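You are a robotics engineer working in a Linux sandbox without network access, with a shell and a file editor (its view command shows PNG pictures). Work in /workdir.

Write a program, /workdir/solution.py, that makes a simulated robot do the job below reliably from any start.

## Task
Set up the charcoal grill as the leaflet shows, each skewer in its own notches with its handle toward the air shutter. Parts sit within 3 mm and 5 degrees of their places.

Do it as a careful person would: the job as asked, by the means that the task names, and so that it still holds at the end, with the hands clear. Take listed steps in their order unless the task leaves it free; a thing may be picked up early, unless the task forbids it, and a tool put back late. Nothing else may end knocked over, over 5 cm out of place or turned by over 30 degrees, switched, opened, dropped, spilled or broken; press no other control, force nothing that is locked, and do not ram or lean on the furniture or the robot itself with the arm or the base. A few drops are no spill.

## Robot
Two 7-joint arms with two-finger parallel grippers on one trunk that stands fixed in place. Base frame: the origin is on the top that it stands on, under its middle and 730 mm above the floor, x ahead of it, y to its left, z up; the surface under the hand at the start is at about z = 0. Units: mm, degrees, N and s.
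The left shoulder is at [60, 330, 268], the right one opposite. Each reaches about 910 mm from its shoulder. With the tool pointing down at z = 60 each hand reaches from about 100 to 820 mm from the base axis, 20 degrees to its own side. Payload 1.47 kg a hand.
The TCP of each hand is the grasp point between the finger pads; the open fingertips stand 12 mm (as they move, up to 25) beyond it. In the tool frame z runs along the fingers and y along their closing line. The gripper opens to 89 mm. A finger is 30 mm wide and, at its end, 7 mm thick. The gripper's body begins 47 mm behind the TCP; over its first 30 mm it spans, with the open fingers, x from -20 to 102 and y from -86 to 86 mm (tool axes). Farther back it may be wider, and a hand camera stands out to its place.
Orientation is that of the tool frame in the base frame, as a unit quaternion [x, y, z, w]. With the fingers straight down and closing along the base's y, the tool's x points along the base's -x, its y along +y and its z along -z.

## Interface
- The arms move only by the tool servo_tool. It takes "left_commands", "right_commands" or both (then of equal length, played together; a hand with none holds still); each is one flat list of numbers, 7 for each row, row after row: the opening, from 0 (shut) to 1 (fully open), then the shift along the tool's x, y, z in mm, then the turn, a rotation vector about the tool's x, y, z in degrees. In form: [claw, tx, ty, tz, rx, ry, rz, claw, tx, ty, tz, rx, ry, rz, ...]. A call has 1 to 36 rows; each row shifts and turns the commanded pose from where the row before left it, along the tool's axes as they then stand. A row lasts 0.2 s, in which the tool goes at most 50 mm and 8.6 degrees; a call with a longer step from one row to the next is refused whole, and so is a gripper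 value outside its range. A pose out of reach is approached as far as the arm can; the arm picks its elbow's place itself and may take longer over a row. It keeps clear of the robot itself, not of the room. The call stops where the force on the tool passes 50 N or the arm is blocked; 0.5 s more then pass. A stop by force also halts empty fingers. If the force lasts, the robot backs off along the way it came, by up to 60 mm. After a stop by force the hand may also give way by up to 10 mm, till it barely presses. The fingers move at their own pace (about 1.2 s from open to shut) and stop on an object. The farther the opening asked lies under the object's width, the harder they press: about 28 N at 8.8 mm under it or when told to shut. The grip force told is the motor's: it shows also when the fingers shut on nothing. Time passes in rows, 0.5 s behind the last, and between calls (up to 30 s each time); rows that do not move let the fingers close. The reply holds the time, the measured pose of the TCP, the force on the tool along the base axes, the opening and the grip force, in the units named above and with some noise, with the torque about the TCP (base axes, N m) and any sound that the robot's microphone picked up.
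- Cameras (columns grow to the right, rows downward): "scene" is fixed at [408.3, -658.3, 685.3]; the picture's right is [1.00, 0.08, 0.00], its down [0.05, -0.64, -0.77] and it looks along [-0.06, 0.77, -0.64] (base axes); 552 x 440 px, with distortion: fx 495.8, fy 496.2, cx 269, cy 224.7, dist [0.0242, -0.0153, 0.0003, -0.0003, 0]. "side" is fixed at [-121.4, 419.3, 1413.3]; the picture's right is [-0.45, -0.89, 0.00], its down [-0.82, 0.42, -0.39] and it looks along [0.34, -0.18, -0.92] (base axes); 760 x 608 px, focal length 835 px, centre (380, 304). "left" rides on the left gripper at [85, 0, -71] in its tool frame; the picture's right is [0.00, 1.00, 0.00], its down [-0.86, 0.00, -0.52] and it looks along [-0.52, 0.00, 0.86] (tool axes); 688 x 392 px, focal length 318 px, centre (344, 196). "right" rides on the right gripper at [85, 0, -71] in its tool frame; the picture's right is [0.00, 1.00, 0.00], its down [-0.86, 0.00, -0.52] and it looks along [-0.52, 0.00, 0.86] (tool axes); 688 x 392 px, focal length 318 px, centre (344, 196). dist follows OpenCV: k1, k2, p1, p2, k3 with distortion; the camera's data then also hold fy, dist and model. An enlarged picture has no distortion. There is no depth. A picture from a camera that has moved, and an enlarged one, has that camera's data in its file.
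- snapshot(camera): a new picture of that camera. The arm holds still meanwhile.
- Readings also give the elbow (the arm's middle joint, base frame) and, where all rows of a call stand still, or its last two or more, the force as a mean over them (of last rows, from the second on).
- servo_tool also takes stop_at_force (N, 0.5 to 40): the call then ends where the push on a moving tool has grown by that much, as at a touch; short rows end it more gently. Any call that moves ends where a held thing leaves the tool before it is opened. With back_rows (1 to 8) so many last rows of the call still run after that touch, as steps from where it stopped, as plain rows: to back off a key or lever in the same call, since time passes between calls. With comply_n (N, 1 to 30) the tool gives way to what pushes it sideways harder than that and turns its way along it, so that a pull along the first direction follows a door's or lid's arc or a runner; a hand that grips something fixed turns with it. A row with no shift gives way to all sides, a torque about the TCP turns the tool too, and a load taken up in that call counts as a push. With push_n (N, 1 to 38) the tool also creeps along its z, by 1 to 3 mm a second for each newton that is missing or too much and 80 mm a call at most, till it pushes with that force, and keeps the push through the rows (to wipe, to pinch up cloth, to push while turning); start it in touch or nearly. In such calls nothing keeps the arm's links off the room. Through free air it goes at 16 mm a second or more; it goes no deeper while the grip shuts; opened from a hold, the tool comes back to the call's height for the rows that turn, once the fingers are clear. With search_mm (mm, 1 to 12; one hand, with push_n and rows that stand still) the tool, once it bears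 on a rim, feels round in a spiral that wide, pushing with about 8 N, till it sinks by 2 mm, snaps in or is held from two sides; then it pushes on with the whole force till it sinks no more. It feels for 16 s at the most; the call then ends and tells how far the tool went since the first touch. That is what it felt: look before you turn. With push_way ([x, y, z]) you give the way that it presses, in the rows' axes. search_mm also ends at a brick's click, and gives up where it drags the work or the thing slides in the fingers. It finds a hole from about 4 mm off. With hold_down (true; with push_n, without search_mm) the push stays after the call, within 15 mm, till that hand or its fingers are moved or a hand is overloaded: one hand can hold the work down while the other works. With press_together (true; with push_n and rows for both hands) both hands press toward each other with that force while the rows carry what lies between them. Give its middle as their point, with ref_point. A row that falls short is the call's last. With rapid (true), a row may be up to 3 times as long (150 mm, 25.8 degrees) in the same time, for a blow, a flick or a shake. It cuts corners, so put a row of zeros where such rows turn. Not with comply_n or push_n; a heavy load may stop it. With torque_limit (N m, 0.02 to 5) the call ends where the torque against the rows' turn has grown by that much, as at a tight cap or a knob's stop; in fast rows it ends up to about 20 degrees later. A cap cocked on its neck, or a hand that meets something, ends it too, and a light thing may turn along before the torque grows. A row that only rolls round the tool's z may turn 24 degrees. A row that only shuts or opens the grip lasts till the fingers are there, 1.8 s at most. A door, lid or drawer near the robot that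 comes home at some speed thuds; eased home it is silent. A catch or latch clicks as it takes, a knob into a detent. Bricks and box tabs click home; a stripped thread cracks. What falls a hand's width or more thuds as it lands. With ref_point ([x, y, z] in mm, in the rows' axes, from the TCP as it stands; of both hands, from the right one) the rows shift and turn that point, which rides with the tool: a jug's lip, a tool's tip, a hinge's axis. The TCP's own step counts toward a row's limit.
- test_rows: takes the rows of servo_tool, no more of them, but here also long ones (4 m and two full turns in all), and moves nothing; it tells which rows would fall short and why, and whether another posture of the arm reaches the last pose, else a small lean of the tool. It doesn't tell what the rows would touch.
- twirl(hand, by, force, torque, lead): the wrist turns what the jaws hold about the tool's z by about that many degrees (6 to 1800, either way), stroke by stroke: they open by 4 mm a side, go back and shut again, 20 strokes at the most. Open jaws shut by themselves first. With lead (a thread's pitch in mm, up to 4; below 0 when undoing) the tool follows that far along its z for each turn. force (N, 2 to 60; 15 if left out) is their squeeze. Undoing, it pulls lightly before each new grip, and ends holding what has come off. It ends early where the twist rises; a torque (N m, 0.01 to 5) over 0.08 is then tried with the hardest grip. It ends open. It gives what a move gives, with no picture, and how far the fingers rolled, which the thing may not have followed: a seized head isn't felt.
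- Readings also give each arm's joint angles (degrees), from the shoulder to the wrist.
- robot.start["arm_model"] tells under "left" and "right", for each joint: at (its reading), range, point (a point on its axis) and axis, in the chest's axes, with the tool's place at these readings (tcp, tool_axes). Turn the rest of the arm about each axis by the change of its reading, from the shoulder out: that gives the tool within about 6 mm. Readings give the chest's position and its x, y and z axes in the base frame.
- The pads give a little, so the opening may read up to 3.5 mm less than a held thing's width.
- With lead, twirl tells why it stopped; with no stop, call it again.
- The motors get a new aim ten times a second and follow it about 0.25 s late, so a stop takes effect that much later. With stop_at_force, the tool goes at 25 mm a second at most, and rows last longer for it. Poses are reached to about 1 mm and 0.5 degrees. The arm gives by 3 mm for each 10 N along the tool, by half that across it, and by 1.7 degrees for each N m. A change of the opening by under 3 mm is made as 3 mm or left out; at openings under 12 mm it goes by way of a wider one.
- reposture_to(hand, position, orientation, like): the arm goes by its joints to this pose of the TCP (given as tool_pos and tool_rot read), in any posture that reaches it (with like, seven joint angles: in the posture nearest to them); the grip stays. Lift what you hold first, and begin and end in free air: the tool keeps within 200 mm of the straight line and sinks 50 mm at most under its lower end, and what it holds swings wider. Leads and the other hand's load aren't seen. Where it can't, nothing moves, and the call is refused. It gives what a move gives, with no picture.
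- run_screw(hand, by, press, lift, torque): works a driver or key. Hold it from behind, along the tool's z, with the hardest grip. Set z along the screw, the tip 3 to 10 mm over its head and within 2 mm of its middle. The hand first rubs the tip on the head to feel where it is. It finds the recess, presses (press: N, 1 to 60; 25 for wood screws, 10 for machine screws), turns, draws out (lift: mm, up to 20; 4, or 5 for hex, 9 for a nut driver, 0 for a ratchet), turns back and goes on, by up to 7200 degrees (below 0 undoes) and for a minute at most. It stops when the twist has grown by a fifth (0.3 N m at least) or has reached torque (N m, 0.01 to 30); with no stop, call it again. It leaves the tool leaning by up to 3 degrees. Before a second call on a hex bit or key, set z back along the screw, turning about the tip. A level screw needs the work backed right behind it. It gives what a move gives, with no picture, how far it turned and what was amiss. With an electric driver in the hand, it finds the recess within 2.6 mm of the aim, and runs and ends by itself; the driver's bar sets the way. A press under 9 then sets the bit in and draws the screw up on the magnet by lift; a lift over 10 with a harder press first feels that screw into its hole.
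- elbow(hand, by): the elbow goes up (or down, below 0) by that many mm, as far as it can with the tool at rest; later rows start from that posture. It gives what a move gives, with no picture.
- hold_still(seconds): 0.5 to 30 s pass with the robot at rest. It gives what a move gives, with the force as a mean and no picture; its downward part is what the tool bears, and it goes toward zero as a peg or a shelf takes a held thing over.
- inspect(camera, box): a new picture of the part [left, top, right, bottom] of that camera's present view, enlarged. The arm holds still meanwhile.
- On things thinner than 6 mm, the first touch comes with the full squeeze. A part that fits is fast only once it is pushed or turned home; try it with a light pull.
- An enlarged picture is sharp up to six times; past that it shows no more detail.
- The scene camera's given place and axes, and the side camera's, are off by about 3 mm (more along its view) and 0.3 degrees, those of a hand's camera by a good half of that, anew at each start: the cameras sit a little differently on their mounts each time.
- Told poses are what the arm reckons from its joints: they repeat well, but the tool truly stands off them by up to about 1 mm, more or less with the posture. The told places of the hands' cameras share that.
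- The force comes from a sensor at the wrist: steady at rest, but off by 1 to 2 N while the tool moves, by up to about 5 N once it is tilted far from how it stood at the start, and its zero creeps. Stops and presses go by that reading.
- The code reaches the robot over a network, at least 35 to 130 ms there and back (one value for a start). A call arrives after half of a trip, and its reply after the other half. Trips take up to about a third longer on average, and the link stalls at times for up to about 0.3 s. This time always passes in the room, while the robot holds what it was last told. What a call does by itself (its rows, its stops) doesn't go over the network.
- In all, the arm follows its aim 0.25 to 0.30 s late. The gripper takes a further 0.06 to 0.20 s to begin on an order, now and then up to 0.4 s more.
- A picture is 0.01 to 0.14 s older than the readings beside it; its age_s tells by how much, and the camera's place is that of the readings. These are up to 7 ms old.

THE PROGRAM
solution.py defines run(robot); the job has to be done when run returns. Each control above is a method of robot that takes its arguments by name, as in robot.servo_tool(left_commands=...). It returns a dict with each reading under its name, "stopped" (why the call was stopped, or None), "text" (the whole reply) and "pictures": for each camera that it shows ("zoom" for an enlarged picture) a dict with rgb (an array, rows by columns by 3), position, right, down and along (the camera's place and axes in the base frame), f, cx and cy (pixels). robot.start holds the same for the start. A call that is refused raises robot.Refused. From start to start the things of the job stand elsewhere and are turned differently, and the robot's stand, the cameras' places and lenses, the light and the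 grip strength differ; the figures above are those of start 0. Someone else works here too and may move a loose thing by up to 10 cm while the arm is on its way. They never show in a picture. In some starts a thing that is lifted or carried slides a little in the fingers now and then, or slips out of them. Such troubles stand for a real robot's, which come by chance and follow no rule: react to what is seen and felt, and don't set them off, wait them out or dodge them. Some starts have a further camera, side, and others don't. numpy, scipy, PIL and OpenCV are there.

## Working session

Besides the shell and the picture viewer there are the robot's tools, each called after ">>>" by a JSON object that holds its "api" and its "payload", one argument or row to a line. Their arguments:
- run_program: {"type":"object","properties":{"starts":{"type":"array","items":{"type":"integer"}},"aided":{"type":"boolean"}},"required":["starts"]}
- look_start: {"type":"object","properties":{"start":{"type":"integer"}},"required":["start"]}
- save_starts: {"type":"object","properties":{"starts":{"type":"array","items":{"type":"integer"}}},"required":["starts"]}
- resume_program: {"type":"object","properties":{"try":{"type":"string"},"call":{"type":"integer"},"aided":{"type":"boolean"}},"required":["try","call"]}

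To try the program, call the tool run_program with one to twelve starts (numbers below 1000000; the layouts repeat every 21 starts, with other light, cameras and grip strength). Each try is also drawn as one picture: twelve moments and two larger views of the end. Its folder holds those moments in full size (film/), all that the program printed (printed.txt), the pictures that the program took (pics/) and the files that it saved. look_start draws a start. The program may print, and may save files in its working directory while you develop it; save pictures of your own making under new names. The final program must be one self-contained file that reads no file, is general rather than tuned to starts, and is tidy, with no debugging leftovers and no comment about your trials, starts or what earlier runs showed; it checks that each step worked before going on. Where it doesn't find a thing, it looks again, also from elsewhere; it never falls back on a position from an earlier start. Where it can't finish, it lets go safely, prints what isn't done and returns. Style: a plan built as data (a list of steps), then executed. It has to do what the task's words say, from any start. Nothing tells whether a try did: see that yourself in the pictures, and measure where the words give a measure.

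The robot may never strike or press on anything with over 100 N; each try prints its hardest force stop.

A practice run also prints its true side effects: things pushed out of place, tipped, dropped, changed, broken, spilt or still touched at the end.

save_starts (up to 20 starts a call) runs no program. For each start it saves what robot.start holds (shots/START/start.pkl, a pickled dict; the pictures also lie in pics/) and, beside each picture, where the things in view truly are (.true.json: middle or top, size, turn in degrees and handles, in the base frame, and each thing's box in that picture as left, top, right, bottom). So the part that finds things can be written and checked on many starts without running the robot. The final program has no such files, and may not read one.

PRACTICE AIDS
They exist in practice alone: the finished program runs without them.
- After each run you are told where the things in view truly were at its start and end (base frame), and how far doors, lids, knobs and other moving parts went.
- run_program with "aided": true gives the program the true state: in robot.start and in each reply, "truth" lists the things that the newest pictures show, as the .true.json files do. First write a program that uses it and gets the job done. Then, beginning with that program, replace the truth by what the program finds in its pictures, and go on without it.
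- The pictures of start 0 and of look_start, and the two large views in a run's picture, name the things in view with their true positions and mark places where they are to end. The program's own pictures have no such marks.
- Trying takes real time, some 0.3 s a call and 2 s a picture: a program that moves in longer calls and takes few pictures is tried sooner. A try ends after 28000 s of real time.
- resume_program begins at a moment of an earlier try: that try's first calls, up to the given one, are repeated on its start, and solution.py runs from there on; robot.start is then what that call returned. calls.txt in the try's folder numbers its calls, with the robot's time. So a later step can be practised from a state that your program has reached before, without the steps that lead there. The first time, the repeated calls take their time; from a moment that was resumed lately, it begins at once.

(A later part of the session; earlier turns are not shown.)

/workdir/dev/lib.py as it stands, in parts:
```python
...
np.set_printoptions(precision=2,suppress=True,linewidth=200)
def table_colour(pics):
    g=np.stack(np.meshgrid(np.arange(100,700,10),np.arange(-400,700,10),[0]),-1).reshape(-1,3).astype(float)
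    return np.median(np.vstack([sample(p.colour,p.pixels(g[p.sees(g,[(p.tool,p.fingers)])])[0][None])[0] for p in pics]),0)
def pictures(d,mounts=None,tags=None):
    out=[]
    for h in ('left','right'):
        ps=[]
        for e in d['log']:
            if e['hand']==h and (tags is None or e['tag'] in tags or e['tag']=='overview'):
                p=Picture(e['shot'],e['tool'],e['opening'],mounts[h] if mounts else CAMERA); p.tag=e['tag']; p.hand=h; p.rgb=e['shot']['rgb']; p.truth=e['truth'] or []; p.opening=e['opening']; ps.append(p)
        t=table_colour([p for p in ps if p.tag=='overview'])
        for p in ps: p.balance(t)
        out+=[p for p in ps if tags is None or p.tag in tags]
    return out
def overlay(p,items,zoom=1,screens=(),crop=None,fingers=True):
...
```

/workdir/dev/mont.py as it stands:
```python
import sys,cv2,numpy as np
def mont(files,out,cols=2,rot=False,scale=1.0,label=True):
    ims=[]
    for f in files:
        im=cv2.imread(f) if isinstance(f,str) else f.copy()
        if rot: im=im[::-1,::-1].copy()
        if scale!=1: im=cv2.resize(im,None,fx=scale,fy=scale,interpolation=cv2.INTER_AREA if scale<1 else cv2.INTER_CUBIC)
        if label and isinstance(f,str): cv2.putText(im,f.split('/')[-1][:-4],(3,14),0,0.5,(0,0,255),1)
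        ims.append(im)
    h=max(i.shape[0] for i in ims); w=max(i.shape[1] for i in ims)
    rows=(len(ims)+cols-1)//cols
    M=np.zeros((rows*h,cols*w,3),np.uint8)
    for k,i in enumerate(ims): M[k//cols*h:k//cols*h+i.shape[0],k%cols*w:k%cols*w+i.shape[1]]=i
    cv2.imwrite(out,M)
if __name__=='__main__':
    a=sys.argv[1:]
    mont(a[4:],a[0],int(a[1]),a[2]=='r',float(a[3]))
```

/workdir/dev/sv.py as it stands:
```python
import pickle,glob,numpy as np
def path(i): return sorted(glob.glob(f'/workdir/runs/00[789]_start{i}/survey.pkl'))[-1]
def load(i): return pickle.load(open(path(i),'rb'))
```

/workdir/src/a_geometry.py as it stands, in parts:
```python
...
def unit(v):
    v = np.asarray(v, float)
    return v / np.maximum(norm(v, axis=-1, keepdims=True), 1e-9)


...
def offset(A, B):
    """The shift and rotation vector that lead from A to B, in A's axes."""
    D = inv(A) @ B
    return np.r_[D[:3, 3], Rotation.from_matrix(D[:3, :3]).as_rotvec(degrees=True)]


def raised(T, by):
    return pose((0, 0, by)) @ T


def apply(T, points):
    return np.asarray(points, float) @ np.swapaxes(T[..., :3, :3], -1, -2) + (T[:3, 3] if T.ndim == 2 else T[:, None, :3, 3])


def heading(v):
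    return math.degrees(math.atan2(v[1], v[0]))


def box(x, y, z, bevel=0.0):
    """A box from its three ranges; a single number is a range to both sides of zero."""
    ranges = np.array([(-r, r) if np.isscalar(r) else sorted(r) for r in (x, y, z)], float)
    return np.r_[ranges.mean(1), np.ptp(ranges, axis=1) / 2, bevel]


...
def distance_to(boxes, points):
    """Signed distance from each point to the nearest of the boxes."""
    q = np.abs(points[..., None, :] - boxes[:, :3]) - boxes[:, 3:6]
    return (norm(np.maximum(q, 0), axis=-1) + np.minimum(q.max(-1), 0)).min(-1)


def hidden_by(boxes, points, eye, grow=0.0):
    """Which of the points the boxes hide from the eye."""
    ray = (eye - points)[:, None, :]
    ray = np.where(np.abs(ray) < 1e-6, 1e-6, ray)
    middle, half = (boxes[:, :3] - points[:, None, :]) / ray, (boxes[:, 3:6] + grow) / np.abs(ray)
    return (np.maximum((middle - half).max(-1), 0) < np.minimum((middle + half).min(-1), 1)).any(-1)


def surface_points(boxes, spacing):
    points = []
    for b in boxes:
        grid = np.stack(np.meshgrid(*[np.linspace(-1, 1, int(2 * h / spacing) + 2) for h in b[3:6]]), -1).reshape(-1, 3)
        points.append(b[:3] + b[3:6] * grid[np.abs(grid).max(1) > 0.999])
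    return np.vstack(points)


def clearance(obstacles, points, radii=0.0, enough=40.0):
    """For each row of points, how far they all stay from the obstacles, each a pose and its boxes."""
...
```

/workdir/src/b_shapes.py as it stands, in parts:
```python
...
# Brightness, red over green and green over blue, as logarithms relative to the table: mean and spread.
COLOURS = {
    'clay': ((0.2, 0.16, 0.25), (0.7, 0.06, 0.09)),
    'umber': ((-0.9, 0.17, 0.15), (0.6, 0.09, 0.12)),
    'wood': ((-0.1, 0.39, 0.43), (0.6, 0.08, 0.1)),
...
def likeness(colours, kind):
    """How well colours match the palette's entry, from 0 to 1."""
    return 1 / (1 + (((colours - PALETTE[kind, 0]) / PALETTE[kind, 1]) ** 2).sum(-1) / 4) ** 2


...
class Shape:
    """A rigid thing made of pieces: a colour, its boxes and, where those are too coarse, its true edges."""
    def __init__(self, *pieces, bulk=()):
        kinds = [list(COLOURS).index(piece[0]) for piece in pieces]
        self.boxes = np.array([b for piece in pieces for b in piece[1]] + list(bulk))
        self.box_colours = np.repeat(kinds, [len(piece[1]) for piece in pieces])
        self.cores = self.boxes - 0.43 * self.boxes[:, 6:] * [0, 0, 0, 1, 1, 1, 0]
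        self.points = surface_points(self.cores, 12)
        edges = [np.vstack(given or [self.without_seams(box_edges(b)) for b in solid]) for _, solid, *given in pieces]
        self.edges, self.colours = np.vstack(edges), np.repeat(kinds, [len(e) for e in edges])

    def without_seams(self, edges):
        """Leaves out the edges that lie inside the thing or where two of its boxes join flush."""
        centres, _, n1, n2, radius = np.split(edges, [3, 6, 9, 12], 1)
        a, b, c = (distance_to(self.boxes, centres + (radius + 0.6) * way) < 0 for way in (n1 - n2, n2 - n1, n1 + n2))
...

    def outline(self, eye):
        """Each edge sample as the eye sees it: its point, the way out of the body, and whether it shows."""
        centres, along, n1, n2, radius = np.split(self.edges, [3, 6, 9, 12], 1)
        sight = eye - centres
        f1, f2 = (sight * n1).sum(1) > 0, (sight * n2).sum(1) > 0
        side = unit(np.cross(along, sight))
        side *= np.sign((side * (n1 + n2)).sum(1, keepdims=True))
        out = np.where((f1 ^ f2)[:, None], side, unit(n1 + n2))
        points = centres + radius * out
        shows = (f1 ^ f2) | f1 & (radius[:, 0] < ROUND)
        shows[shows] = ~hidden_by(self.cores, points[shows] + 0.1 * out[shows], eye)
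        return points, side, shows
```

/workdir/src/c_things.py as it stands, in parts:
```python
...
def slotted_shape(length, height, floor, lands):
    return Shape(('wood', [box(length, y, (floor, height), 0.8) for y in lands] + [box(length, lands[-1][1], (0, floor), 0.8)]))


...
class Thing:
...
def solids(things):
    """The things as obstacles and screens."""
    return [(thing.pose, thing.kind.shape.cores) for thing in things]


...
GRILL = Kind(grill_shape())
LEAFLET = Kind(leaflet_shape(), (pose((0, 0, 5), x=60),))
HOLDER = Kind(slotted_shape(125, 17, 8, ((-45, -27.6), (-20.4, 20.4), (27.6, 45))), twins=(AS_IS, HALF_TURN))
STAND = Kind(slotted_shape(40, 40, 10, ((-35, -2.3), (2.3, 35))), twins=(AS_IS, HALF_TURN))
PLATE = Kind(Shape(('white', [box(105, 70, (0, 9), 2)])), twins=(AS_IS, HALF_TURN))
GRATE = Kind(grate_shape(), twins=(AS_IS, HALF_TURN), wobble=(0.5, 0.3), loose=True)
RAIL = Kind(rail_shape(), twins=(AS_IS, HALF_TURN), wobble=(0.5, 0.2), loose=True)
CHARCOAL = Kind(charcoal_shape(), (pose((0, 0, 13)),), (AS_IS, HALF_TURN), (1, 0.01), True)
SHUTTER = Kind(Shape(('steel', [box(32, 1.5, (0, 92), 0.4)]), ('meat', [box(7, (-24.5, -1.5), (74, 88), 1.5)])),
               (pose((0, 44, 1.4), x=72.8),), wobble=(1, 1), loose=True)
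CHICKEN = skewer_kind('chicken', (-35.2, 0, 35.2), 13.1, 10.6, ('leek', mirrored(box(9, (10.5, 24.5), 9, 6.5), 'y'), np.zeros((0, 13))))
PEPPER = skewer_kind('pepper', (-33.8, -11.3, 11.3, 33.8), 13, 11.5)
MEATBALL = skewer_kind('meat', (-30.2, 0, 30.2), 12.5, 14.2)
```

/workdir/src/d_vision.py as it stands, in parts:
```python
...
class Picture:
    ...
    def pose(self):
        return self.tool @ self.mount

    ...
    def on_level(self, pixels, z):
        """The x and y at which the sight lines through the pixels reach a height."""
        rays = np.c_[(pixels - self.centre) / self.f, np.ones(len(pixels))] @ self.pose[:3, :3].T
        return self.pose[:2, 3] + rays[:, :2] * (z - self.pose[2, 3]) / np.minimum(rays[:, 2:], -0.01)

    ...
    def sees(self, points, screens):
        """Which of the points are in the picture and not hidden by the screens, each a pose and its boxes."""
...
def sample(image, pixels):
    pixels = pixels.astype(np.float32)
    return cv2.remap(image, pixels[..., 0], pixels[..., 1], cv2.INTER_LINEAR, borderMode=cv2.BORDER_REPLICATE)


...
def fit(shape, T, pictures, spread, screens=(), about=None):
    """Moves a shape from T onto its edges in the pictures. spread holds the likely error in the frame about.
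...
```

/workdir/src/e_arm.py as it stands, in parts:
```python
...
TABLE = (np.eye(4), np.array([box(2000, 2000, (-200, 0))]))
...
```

```bash
cd /workdir; python3 - <<'E'
import re
p='src/b_shapes.py'; s=open(p).read()
s=s.replace("""        self.box_colours = np.repeat(kinds, [len(piece[1]) for piece in pieces])
        self.cores = self.boxes - 0.43 * self.boxes[:, 6:] * [0, 0, 0, 1, 1, 1, 0]
        self.points = surface_points(self.cores, 12)
""","""        self.cores = self.boxes - 0.43 * self.boxes[:, 6:] * [0, 0, 0, 1, 1, 1, 0]
        self.points = surface_points(self.cores, 12)
        owners = np.repeat(kinds, [len(piece[1]) for piece in pieces])
        inner = self.cores[:len(owners)] - [0, 0, 0, 1.2, 1.2, 1.2, 0]
        faces = surface_points(inner, 2 + np.ptp(self.points, axis=0).max() / 50)
        self.faces = np.random.default_rng(0).permutation(faces)[:300]
        self.face_colours = owners[np.argmin([distance_to(b[None], self.faces) for b in inner], 0)]
""")
s=s.replace("""    def outline(self, eye):""","""    def facing(self, eye):
        \"\"\"Which of the face samples the eye sees.\"\"\"
        return ~hidden_by(self.cores, self.faces + 2.5 * unit(eye - self.faces), eye)

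    def outline(self, eye):""")
s=s.replace("""COLOURS = {
""","""COLOURS = {
    'table': ((0.0, 0.0, 0.0), (0.5, 0.04, 0.04)),
""")
open(p,'w').write(s)

p='src/c_things.py'; s=open(p).read()
s=s.replace("""    return Shape(('wood', [box(length, y, (floor, height), 0.8) for y in lands] + [box(length, lands[-1][1], (0, floor), 0.8)]))""",
"""    width = lands[-1][1]
    return Shape(('wood', [box(length, y, (floor, height), 0.8) for y in lands] + [box(length, width, (0, floor), 0.8)]),
                 bulk=[box(length - 1, width - 1, (-30, 1))])""")
s=s.replace("""Shape(('white', [box(105, 70, (0, 9), 2)]))""","""Shape(('white', [box(105, 70, (0, 9), 2)]), bulk=[box(102, 67, (-30, 1))])""")
open(p,'w').write(s)

p='src/d_vision.py'; s=open(p).read()
s+='''

def colour_match(shape, T, pictures, screens):
    """How well the shape's faces have their colours in the pictures (0 to 1), and the most of them that one shows."""
    points, scores, most = apply(T, shape.faces), [[0]], 0
    for picture in pictures:
        facing = shape.facing(apply(inv(T), picture.pose[:3, 3]))
        seen = np.flatnonzero(facing)[picture.sees(points[facing], [*screens, (picture.tool, picture.fingers)])]
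        if len(seen):
            colours = sample(picture.colour, picture.pixels(points[seen])[0][None])[0]
            scores.append(likeness(colours, shape.face_colours[seen]))
            most = max(most, len(seen) / facing.sum())
    return np.concatenate(scores).mean(), most
'''
open(p,'w').write(s)
E
cat > src/d_search.py <<'E'


class Chart:
    """What some pictures show of a region, as maps of edges and colours from above, at any height."""

    CELL, WAYS = 4, 12

    def __init__(self, pictures, low, high, screens):
        self.pictures, self.screens, self.low = pictures, screens, np.array(low, float)
        xs, ys = (np.arange(a, b, self.CELL) for a, b in zip(low, high))
        self.grid = np.stack(np.meshgrid(xs, ys, [0.0], indexing='ij'), -1)[:, :, 0]
        self.seen, self.maps = {}, {}

    def weights(self, z):
        """How much each picture counts in each cell at this height."""
        if z not in self.seen:
            coarse = self.grid[1::3, 1::3] + z * Z
            self.seen[z] = [p.sees(coarse.reshape(-1, 3), [(p.tool, p.fingers), *self.screens]).reshape(coarse.shape[:2])
                            for p in self.pictures]
        seen = np.array([cv2.resize(np.float32(s), self.grid.shape[1::-1]) for s in self.seen[z]])
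        return zip(self.pictures, seen / (seen.sum(0) + 0.4))

    def edges(self, z):
        """For each direction, the map of the edges that run that way."""
        if z not in self.maps:
            total = 0
            for picture, weight in self.weights(z):
                pixels, tangents, strengths = picture.edge_pixels
                points = picture.on_level(pixels, z)
                ways = picture.on_level(pixels + tangents, z) - points
                ways = np.rint(np.arctan2(ways[:, 1], ways[:, 0]) / np.pi * self.WAYS).astype(int) % self.WAYS
                cells = np.rint((points - self.low) / self.CELL).astype(int)
                inside = (cells >= 0).all(1) & (cells < weight.shape).all(1)
                layer = np.zeros((*weight.shape, self.WAYS), np.float32)
                np.maximum.at(layer, (*cells[inside].T, ways[inside]), strengths[inside])
                layer = np.maximum(layer, 0.7 * np.maximum(np.roll(layer, 1, 2), np.roll(layer, -1, 2)))
                total = total + weight[..., None] * np.maximum(layer, 0.7 * cv2.dilate(layer, None))
            self.maps[z] = np.moveaxis(total - 0.5 * cv2.blur(total, (9, 9)), 2, 0).copy()
        return self.maps[z]

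    def colour(self, z, index):
        """The map of a colour of the palette."""
        if (z, index) not in self.maps:
            points = self.grid + z * Z
            self.maps[z, index] = sum(weight * likeness(sample(p.colour, p.pixels(points)[0]), index) for p, weight in self.weights(z))
        return self.maps[z, index]

    def total(self, marks, yaw):
        """With a thing's origin in each cell and at this yaw, the mean of the maps under its marks."""
        rows, columns = self.grid.shape[:2]
        total, turn = np.zeros((rows, columns), np.float32), pose(z=yaw)[:2, :2] / self.CELL
        for point, way, colour in marks:
            i, j = np.rint(turn @ point[:2]).astype(int)
            z = 6 * round(point[2] / 6)
            if abs(i) < rows and abs(j) < columns:
                layer = self.colour(z, colour) if way is None else self.edges(z)[round((way + yaw) / 180 * self.WAYS) % self.WAYS]
                total[max(-i, 0):rows + min(-i, 0), max(-j, 0):columns + min(-j, 0)] += (
                    layer[max(i, 0):rows + min(i, 0), max(j, 0):columns + min(j, 0)])
        return total / max(len(marks), 1)

    def candidates(self, kind, rest):
        """The best few ground poses for a thing lying as rest, each with its score."""
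        edges, faces, beside = top_view(kind.shape, rest)
        size = max(norm(point[:2]) for point, *_ in edges)
        period = 180 if len(kind.twins) > 1 and np.allclose(rest[:3, :3], np.eye(3)) else 360
        yaws = np.linspace(0, period, int(period * np.clip(size / 400, 1 / 6, 1 / 2.5)), endpoint=False)
        peaks, found = [], []
        for yaw in yaws:
            tint = np.maximum(self.total(faces, yaw) - 0.5 * self.total(beside, yaw), 0)
            score = self.total(edges, yaw) * np.sqrt(cv2.dilate(tint, None) + 0.02)
            for _ in range(4):
                i, j = np.unravel_index(score.argmax(), score.shape)
                peaks.append((score[i, j], self.grid[i, j], yaw))
                score[max(i - 5, 0):i + 6, max(j - 5, 0):j + 6] = -1
        for peak in sorted(peaks, key=lambda peak: -peak[0]):
            if len(found) < 8 and all(norm(peak[1] - at) > 22 or 30 < (peak[2] - yaw) % period < period - 30 for _, at, yaw in found):
                found.append(peak)
        return [(score, pose(at, z=yaw)) for score, at, yaw in found]


def top_view(shape, T):
    """What to look for from above, as (point, heading, colour): the edges, the faces, and spots just beside the shape."""
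    def some(rows, count):
        return np.random.default_rng(0).permutation(np.flatnonzero(rows))[:count]

    eye = apply(inv(T), T[:3, 3] + 2000 * Z)
    points, sides, shows = shape.outline(eye)
    points, sides, ways = apply(T, points), sides @ T[:3, :3].T, shape.edges[:, 3:6] @ T[:3, :3].T
    shows &= np.abs(ways[:, 2]) < 0.6
    beside = points + 7 * sides
    outside = shows & ~hidden_by(shape.boxes, apply(inv(T), beside - 300 * Z), eye, 3)
    colour = np.bincount(shape.face_colours).argmax()
    return ([(points[i], heading(ways[i]), None) for i in some(shows, 50)],
            [(apply(T, shape.faces[i]), None, shape.face_colours[i]) for i in some(shape.facing(eye), 25)],
            [(beside[i], None, colour) for i in some(outside, 15)])


def has_room(kind, T, others):
    """Whether a thing can lie like that: on something, not inside anything, and not in the place of one of its kind."""
    gap = clearance([TABLE, *solids(others)], apply(T, kind.shape.faces)[None])[0]
    middle = apply(T, kind.shape.faces.mean(0))[None, None]
    return -4 < gap < 13 and clearance(solids(t for t in others if t.kind is kind), middle)[0] > 5


def measure(kind, T, pictures, spread, others, about=None):
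    """Fits a thing to the pictures. Returns its pose, how sure that is and how much of it shows (both 0 to 1)."""
    T, strength, count = fit(kind.shape, T, pictures, spread, solids(others), about)
    tint, share = colour_match(kind.shape, T, pictures, solids(others))
    if DEBUG: DEBUG.append((strength, count, tint, share, T))
    return T, strength * count / (count + 15) * math.sqrt(tint), share


def find(kind, chart, others, levels=(0,)):
    """The pose in which a thing fits the chart's pictures best, among the others, and how sure that is."""
    options = [(score, raised(ground, level), rest) for level in levels for rest in kind.rests
               for score, ground in chart.candidates(kind, raised(rest, level))]
    options = sorted((o for o in options if has_room(kind, o[1] @ o[2], others)), key=lambda option: -option[0])
    best, sureness = None, 0.0
    for score, ground, rest in options[:8]:
        if score > 0.5 * options[0][0]:
            spread = (2.5, 2.5, 2.5 if kind.loose else 0.5, *kind.wobble, 1.5)
            T, value, _ = measure(kind, ground @ rest, chart.pictures, spread, others, ground @ pose(rest[2, 3] * Z))
            if value > sureness:
                best, sureness = T, value
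    return best, sureness


def table_colour(pictures):
    grid = np.stack(np.meshgrid(np.arange(100, 700, 10), np.arange(-400, 520, 10), [0]), -1).reshape(-1, 3)
    return np.median(np.vstack([sample(p.colour, p.pixels(grid[p.sees(grid, [(p.tool, p.fingers)])])[0][None])[0]
                                for p in pictures]), 0)


def table_ends(pictures):
    """The y of the table's right and left end."""
    chart = Chart(pictures, (150, -1000), (700, 1100), [])
    ys = chart.grid[0, :, 1]
    shown = sum(weight for _, weight in chart.weights(0)).sum(0)
    covered = np.cumsum(np.clip(chart.colour(0, 0).sum(0) - 0.2 * shown - 1, -10, 10))
    return ys[covered[ys < 0].argmin()], ys[covered.argmax()]
E
cat > dev/t_find.py <<'E'
from lib import *
import lib
mounts=pickle.load(open('dev/mounts.pkl','rb'))
def tp(t):
    n=t['name']; c=t['centre']; B=pose(c,z=t['yaw']); G=pose([*c[:2],0],z=t['yaw'])
    if 'grill' in n: return G@pose([0,4,0])
    if 'leaflet' in n: return G@pose([0,-96.5,5],x=60)
    if n in('rail holder','shutter stand','skewer plate'): return G
    if 'grate' in n: return B@pose([0,0,-16])
    if 'rail' in n: return B@pose([0,0,-12])
    if 'shutter' in n: return pose(c,x=73,z=t['yaw'])@pose([0,11.5,-46])
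    if 'charc' in n: return B@pose(z=90)
    return B@pose([0,14,0])
ORDER=[('clay table grill',GRILL),('leaflet',LEAFLET),('rail holder',HOLDER),('shutter stand',STAND),('skewer plate',PLATE),('iron fire grate',GRATE),('pepper skewer',PEPPER),('chicken skewer',CHICKEN),('meatball skewer',MEATBALL),('notched rail',RAIL),('notched rail',RAIL),('charcoal stick',CHARCOAL),('charcoal stick',CHARCOAL),('air shutter',SHUTTER)]
def err(K,T,ts):
    e=[offset(tp(t)@S,T) for t in ts for S in K.twins]; e=min(e,key=lambda o:norm(o[:3])+abs(o[5])+abs(o[4])); return norm(e[:3]),max(abs(e[5]),abs(e[4]))
def test(i,ps,tru):
    t0=time.time(); known=[]; out=[]; items=[]
    ends=table_ends(ps)
    for k,(n,K) in enumerate(ORDER):
        if k in(0,1,2): chart=Chart(ps,(20,ends[0]+20),(730,ends[1]-20),solids(known))
        lib.DEBUG=[0]
        T,s=find(K,chart,known,(0,8.5) if K.loose else (0,))
        if T is None: out.append(f'{n[:7]} NONE!!'); continue
        e=err(K,T,tru[n]); bad=e[0]>6 or e[1]>4
        alt=[a*c/(c+15)*b**.5 for a,c,b,_,F in lib.DEBUG[1:] if not any(norm(offset(T@S,F)[:3])<12 and norm(offset(T@S,F)[3:])<15 for S in K.twins)]
        out.append(f'{n[:4]} {100*s:.0f}/{100*max(alt+[0]):.0f}'+(f' BAD({e[0]:.0f},{e[1]:.0f})' if bad else f'~{e[0]:.0f}' if e[0]>2.5 else ''))
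        known.append(Thing(n,K,T)); items.append((K.shape,T))
    print(i,f'{time.time()-t0:.0f}s',*ends,' '.join(out),flush=True)
    mont([overlay(p,items) for p in ps],f'v/f{i}.png',2)
if __name__=='__main__':
  for i in map(int,sys.argv[1:]):
    d=sv.load(i); ps=pictures(d,mounts[i],('overview',))
    tru=dict(d['truth']); tru['clay table grill']=[t for p in ps for t in p.truth if 'grill' in t['name']][:1]
    test(i,ps,tru)
E
python3 - <<'E'
s=open('/workdir/dev/lib.py').read()
a=s.index('def table_colour'); b=s.index('def pictures')
s=s[:a]+'DEBUG=None\n'+s[b:]
open('/workdir/dev/lib.py','w').write(s)
E
(dev/py dev/t_find.py 0 1 2 3 4 5 6 7 8 9 10 > /tmp/a.txt 2>&1 &  dev/py dev/t_find.py 11 12 13 14 15 16 17 18 19 20 > /tmp/b.txt 2>&1; wait); cat /tmp/a.txt /tmp/b.txt
```

```text
0 23s -512.0 788.0 clay 32/25 leaf 37/22 rail 19/16 shut 37/16 skew 42/24 iron 32/25 pepp 24/18 chic 21/20~5 meat 35/27 notc 36/36 notc 36/25 char 34/33~3 char 33/19 air  30/17
1 22s -408.0 884.0 clay 24/20 leaf 33/21 rail 20/18 shut 36/18 skew 33/26 iron 30/26 pepp 24/20~5 chic 20/15~3 meat 20/15~3 notc 35/34 notc 34/31 char 34/19 char 19/18 BAD(678,47) air  33/16
2 24s -412.0 888.0 clay 29/24 leaf 33/19 rail 29/29~6 shut 36/19 skew 50/33 iron 24/22 BAD(28,0) pepp 40/30~3 chic 25/19 meat 34/24 notc 33/33~4 notc 26/20 char 30/29 char 29/20 air  40/22
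3 24s -412.0 888.0 clay 31/25 leaf 41/25 rail 33/29 shut 39/20 skew 59/36 iron 31/26 pepp 31/24 chic 37/22 meat 38/27 notc 34/20 notc 39/20 char 37/34 char 34/24 air  22/21 BAD(266,63)
4 22s -412.0 888.0 clay 32/23 leaf 27/16 rail 20/17 shut 38/17 skew 48/27 iron 35/29 pepp 40/31~3 chic 30/22 BAD(28,180) meat 28/20 notc 32/24 BAD(7,0) notc 24/18 char 36/24 char 24/23 BAD(635,67) air  35/18~3
5 22s -412.0 888.0 clay 27/22 leaf 37/24 rail 44/38 shut 39/23 skew 46/30 iron 29/25~4 pepp 26/16 chic 24/18 meat 25/17 notc 26/25 notc 25/16 char 37/18 char 18/17 BAD(707,58) air  34/23
6 23s -412.0 888.0 clay 27/21 leaf 30/18 rail 41/37 shut 34/17 skew 46/28 iron 29/28 BAD(20,1) pepp 28/24 chic 28/20~3 meat 29/21 BAD(29,179) notc 37/34~4 notc 34/29~5 char 36/14~3 char 14/13 BAD(314,24) air  20/17 BAD(301,137)
7 23s -460.0 836.0 clay 26/20 leaf 30/18 rail 21/18 shut 41/22 skew 36/21 iron 27/17 pepp 26/23~5 chic 26/21~3 meat 35/24~3 notc 38/37 BAD(9,0) notc 37/29 BAD(13,0) char 37/34 char 34/22 air  38/23
8 22s -460.0 840.0 clay 27/21 leaf 35/22 rail 18/16 shut 38/14 skew 39/25 iron 27/22~3 pepp 32/24 chic 26/19 meat 27/19 notc 33/32 BAD(8,0) notc 32/28 BAD(14,0) char 35/22 char 20/18 BAD(4,6) air  39/19
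9 22s -512.0 1096.0 clay 23/19 leaf 22/15 rail 28/25 shut 35/18 skew 29/18 iron 32/25 pepp 35/26 chic 20/14 meat 20/13 notc 36/32 notc 15/15 BAD(188,12) char 35/25 char 25/21 BAD(259,29) air  17/14
10 21s -412.0 888.0 clay 27/21 leaf 31/21 rail 30/25 shut 33/19 skew 49/24 iron 30/24 pepp 31/23~4 chic 33/23~3 meat 28/20 notc 32/30~3 notc 30/26 char 43/32 char 32/28 air  37/17~3
11 23s -412.0 888.0 clay 23/21 leaf 34/20 rail 34/28 shut 36/18 skew 40/21 iron 24/19~5 pepp 36/26 BAD(26,180) chic 30/21~3 meat 31/20 notc 25/19 notc 16/15 BAD(8,0) char 32/30 char 30/18 air  28/18
12 23s -512.0 788.0 clay 25/20 leaf 23/15 rail 24/21 shut 37/18 skew 29/16 iron 28/21~4 pepp 32/22~3 chic 18/13~3 meat 21/15 notc 29/24 notc 24/20~3 char 33/32~3 char 32/12~3 air  20/18 BAD(222,65)
13 23s -412.0 884.0 clay 29/23 leaf 33/23 rail 18/16 shut 37/20 skew 35/22 iron 34/28 pepp 33/24 chic 22/16 meat 25/24 notc 39/35 notc 35/16 char 38/27 char 27/24 BAD(415,11) air  36/16
14 24s -412.0 888.0 clay 30/24 leaf 29/20 rail 20/17~3 shut 38/18 skew 53/32 iron 34/29 pepp 40/31 chic 31/20 meat 27/20 notc 33/20 notc 20/20 BAD(663,3) char 43/24 char 35/20 air  32/19
15 21s -512.0 788.0 clay 27/22 leaf 29/18 rail 32/28 shut 37/17 skew 40/20 iron 32/28 pepp 35/26 chic 21/18 meat 26/19 notc 38/33 notc 28/23 char 44/18 char 18/18 BAD(735,3) air  37/20
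16 22s -812.0 488.0 clay 28/22 leaf 32/21 rail 41/34 shut 29/20 skew 28/21 iron 28/19 pepp 19/14~5 chic 14/12 meat 18/18 BAD(188,95) notc 28/23 notc 12/10 BAD(359,6) char 19/18 BAD(487,14) char 15/15 BAD(541,14) air  35/14
17 22s -512.0 788.0 clay 29/22 leaf 35/20 rail 34/29 shut 35/16 skew 39/17 iron 36/30 pepp 40/30 chic 29/21 meat 31/22 notc 36/34 BAD(10,0) notc 34/32 char 33/15 char 15/15 BAD(504,2) air  42/18
18 22s -408.0 888.0 clay 28/23 leaf 38/22 rail 35/30 shut 33/14 skew 37/21 iron 30/22 pepp 30/18~4 chic 34/23~3 meat 26/18 notc 37/30 notc 30/24~5 char 36/26~3 char 26/21 air  21/17 BAD(139,43)
19 22s -412.0 884.0 clay 31/25 leaf 38/23 rail 37/33 shut 43/17 skew 43/28 iron 28/22 pepp 39/32 chic 24/19~4 meat 28/19~3 notc 39/35 notc 32/28 char 47/29 char 29/24 air  43/19
20 20s -508.0 784.0 clay 30/26 leaf 37/20 rail 21/19 shut 37/19 skew 39/22 iron 33/26 pepp 23/17 BAD(27,175) chic 23/20~5 meat 33/23~3 notc 37/34~3 notc 34/25~3 char 35/35 char 35/21~3 air  13/13 BAD(480,13)
```

```bash
cd /workdir; cat > dev/t1.py <<'E'
from t_find import *
ims=[]
for i,n,K in ((5,'charcoal stick',CHARCOAL),(15,'charcoal stick',CHARCOAL),(17,'charcoal stick',CHARCOAL),(6,'air shutter',SHUTTER),(20,'air shutter',SHUTTER),(3,'air shutter',SHUTTER)):
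    d=sv.load(i); ps=pictures(d,mounts[i],('overview',))
    ch=Chart(ps,(20,-400),(730,780),[])
    print(i,[(round(float(s),2),T[:2,3].astype(int).tolist()) for s,T in ch.candidates(K,K.rests[0])])
    for t in d['truth'][n]:
        T=tp(t); lib.DEBUG=[0]; r=measure(K,T,ps,(2,2,2,1,1,1.5),[]); print('  true',t['centre'],np.round(lib.DEBUG[1][:4],2))
        row=[]
        for p in ps:
            if p.sees(T[None,:3,3],[])[0]:
                u,v=p.pixels(T[None,:3,3])[0][0].astype(int); im=np.pad((255*(p.rgb[:,:,::-1]/255.)**.7).astype(np.uint8),((50,50),(50,50),(0,0)))[v:v+100,u:u+100]
                row.append(cv2.resize(im,None,fx=1.6,fy=1.6)); print('     ',p.colour[v,u])
        ims.append(np.hstack(row))
mont(ims,'v/a.png',2)
E
dev/py dev/t1.py
```

```text
5 [(0.27, [588, 64]), (0.23, [128, 600]), (0.22, [136, 552]), (0.22, [120, 644]), (0.22, [132, 576]), (0.2, [280, 572]), (0.2, [272, 644]), (0.2, [276, 604])]
  true [588.0, 64.0, 13.0] [  0.45 456.     0.75   1.  ]
      [-0.78  0.01 -0.01]
      [-0.77  0.07 -0.03]
      [-1.13  0.06  0.02]
      [-0.75  0.03  0.01]
      [-0.71  0.03 -0.01]
      [-0.57  0.05 -0.02]
  true [551.0, -89.0, 13.0] [  0.41 400.     0.65   1.  ]
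      [-0.51  0.04 -0.05]
      [-0.58  0.03 -0.  ]
      [-0.62  0.03 -0.02]
      [-0.66  0.03 -0.03]
      [-0.55  0.04 -0.02]
15 [(0.3, [624, -196]), (0.23, [188, 496]), (0.22, [188, 520]), (0.21, [188, 544]), (0.21, [192, 440]), (0.21, [252, 544]), (0.21, [408, -204]), (0.18, [496, -84])]
  true [412.0, -206.0, 13.0] [  0.38 391.     0.67   1.  ]
      [-0.63  0.02 -0.01]
      [-0.52  0.02 -0.02]
      [-0.53  0.03 -0.02]
      [-0.61  0.04 -0.02]
      [-1.03  0.06  0.04]
  true [624.0, -196.0, 13.0] [  0.51 375.     0.81   1.  ]
      [-0.87  0.05 -0.  ]
      [-0.76  0.02 -0.02]
      [-0.72  0.04 -0.02]
      [-0.68  0.05 -0.03]
      [-0.83  0.05  0.03]
17 [(0.31, [528, 0]), (0.25, [176, 476]), (0.24, [176, 500]), (0.24, [176, 452]), (0.23, [180, 528]), (0.2, [552, -4]), (0.2, [504, 4]), (0.19, [244, 528])]
  true [422.0, 58.0, 13.0] [  0.31 448.     0.73   1.  ]
      [-0.83  0.04  0.01]
      [-0.74  0.03 -0.  ]
      [-0.77  0.04  0.01]
      [-0.93  0.07 -0.02]
      [-1.05  0.04  0.02]
      [-1.1   0.04  0.01]
  true [527.0, 1.0, 13.0] [  0.4  443.     0.75   1.  ]
      [-0.57  0.03 -0.04]
      [-0.89  0.01 -0.02]
      [-0.98  0.03 -0.02]
      [-0.79  0.07 -0.03]
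      [-0.6   0.01 -0.01]
      [-0.72  0.03 -0.03]
6 [(0.2, [220, -16]), (0.2, [252, -236]), (0.17, [280, -12]), (0.17, [560, 368]), (0.16, [572, 700]), (0.15, [280, -144]), (0.15, [292, -20]), (0.15, [576, 356])]
  true [255.0, -235.0, 4.0] [  0.26 655.     0.25   1.  ]
      [-0.84  0.05  0.04]
      [ 0.61  0.01 -0.01]
      [ 0.72  0.03 -0.  ]
      [0.29 0.03 0.01]
      [ 0.51  0.02 -0.  ]
20 [(0.18, [260, -128]), (0.18, [524, 296]), (0.16, [544, 628]), (0.16, [644, 280]), (0.16, [164, 196]), (0.15, [544, 588]), (0.15, [320, -148]), (0.15, [256, -272])]
  true [165.0, 203.0, 4.0] [  0.27 477.     0.15   1.  ]
      [-0.8   0.04  0.05]
      [ 0.84  0.   -0.03]
      [ 0.75  0.   -0.03]
      [ 0.72  0.03 -0.01]
      [-0.99  0.06  0.12]
3 [(0.27, [396, -236]), (0.18, [332, -124]), (0.18, [320, 12]), (0.16, [548, 552]), (0.16, [320, -132]), (0.15, [260, -120]), (0.15, [268, -132]), (0.14, [332, 0])]
  true [401.0, -239.0, 4.0] [  0.38 766.     0.32   1.  ]
      [0.88 0.07 0.  ]
      [ 0.58  0.01 -0.02]
      [ 0.56  0.02 -0.01]
      [ 0.65  0.02 -0.05]
      [-0.26  0.06  0.09]
```

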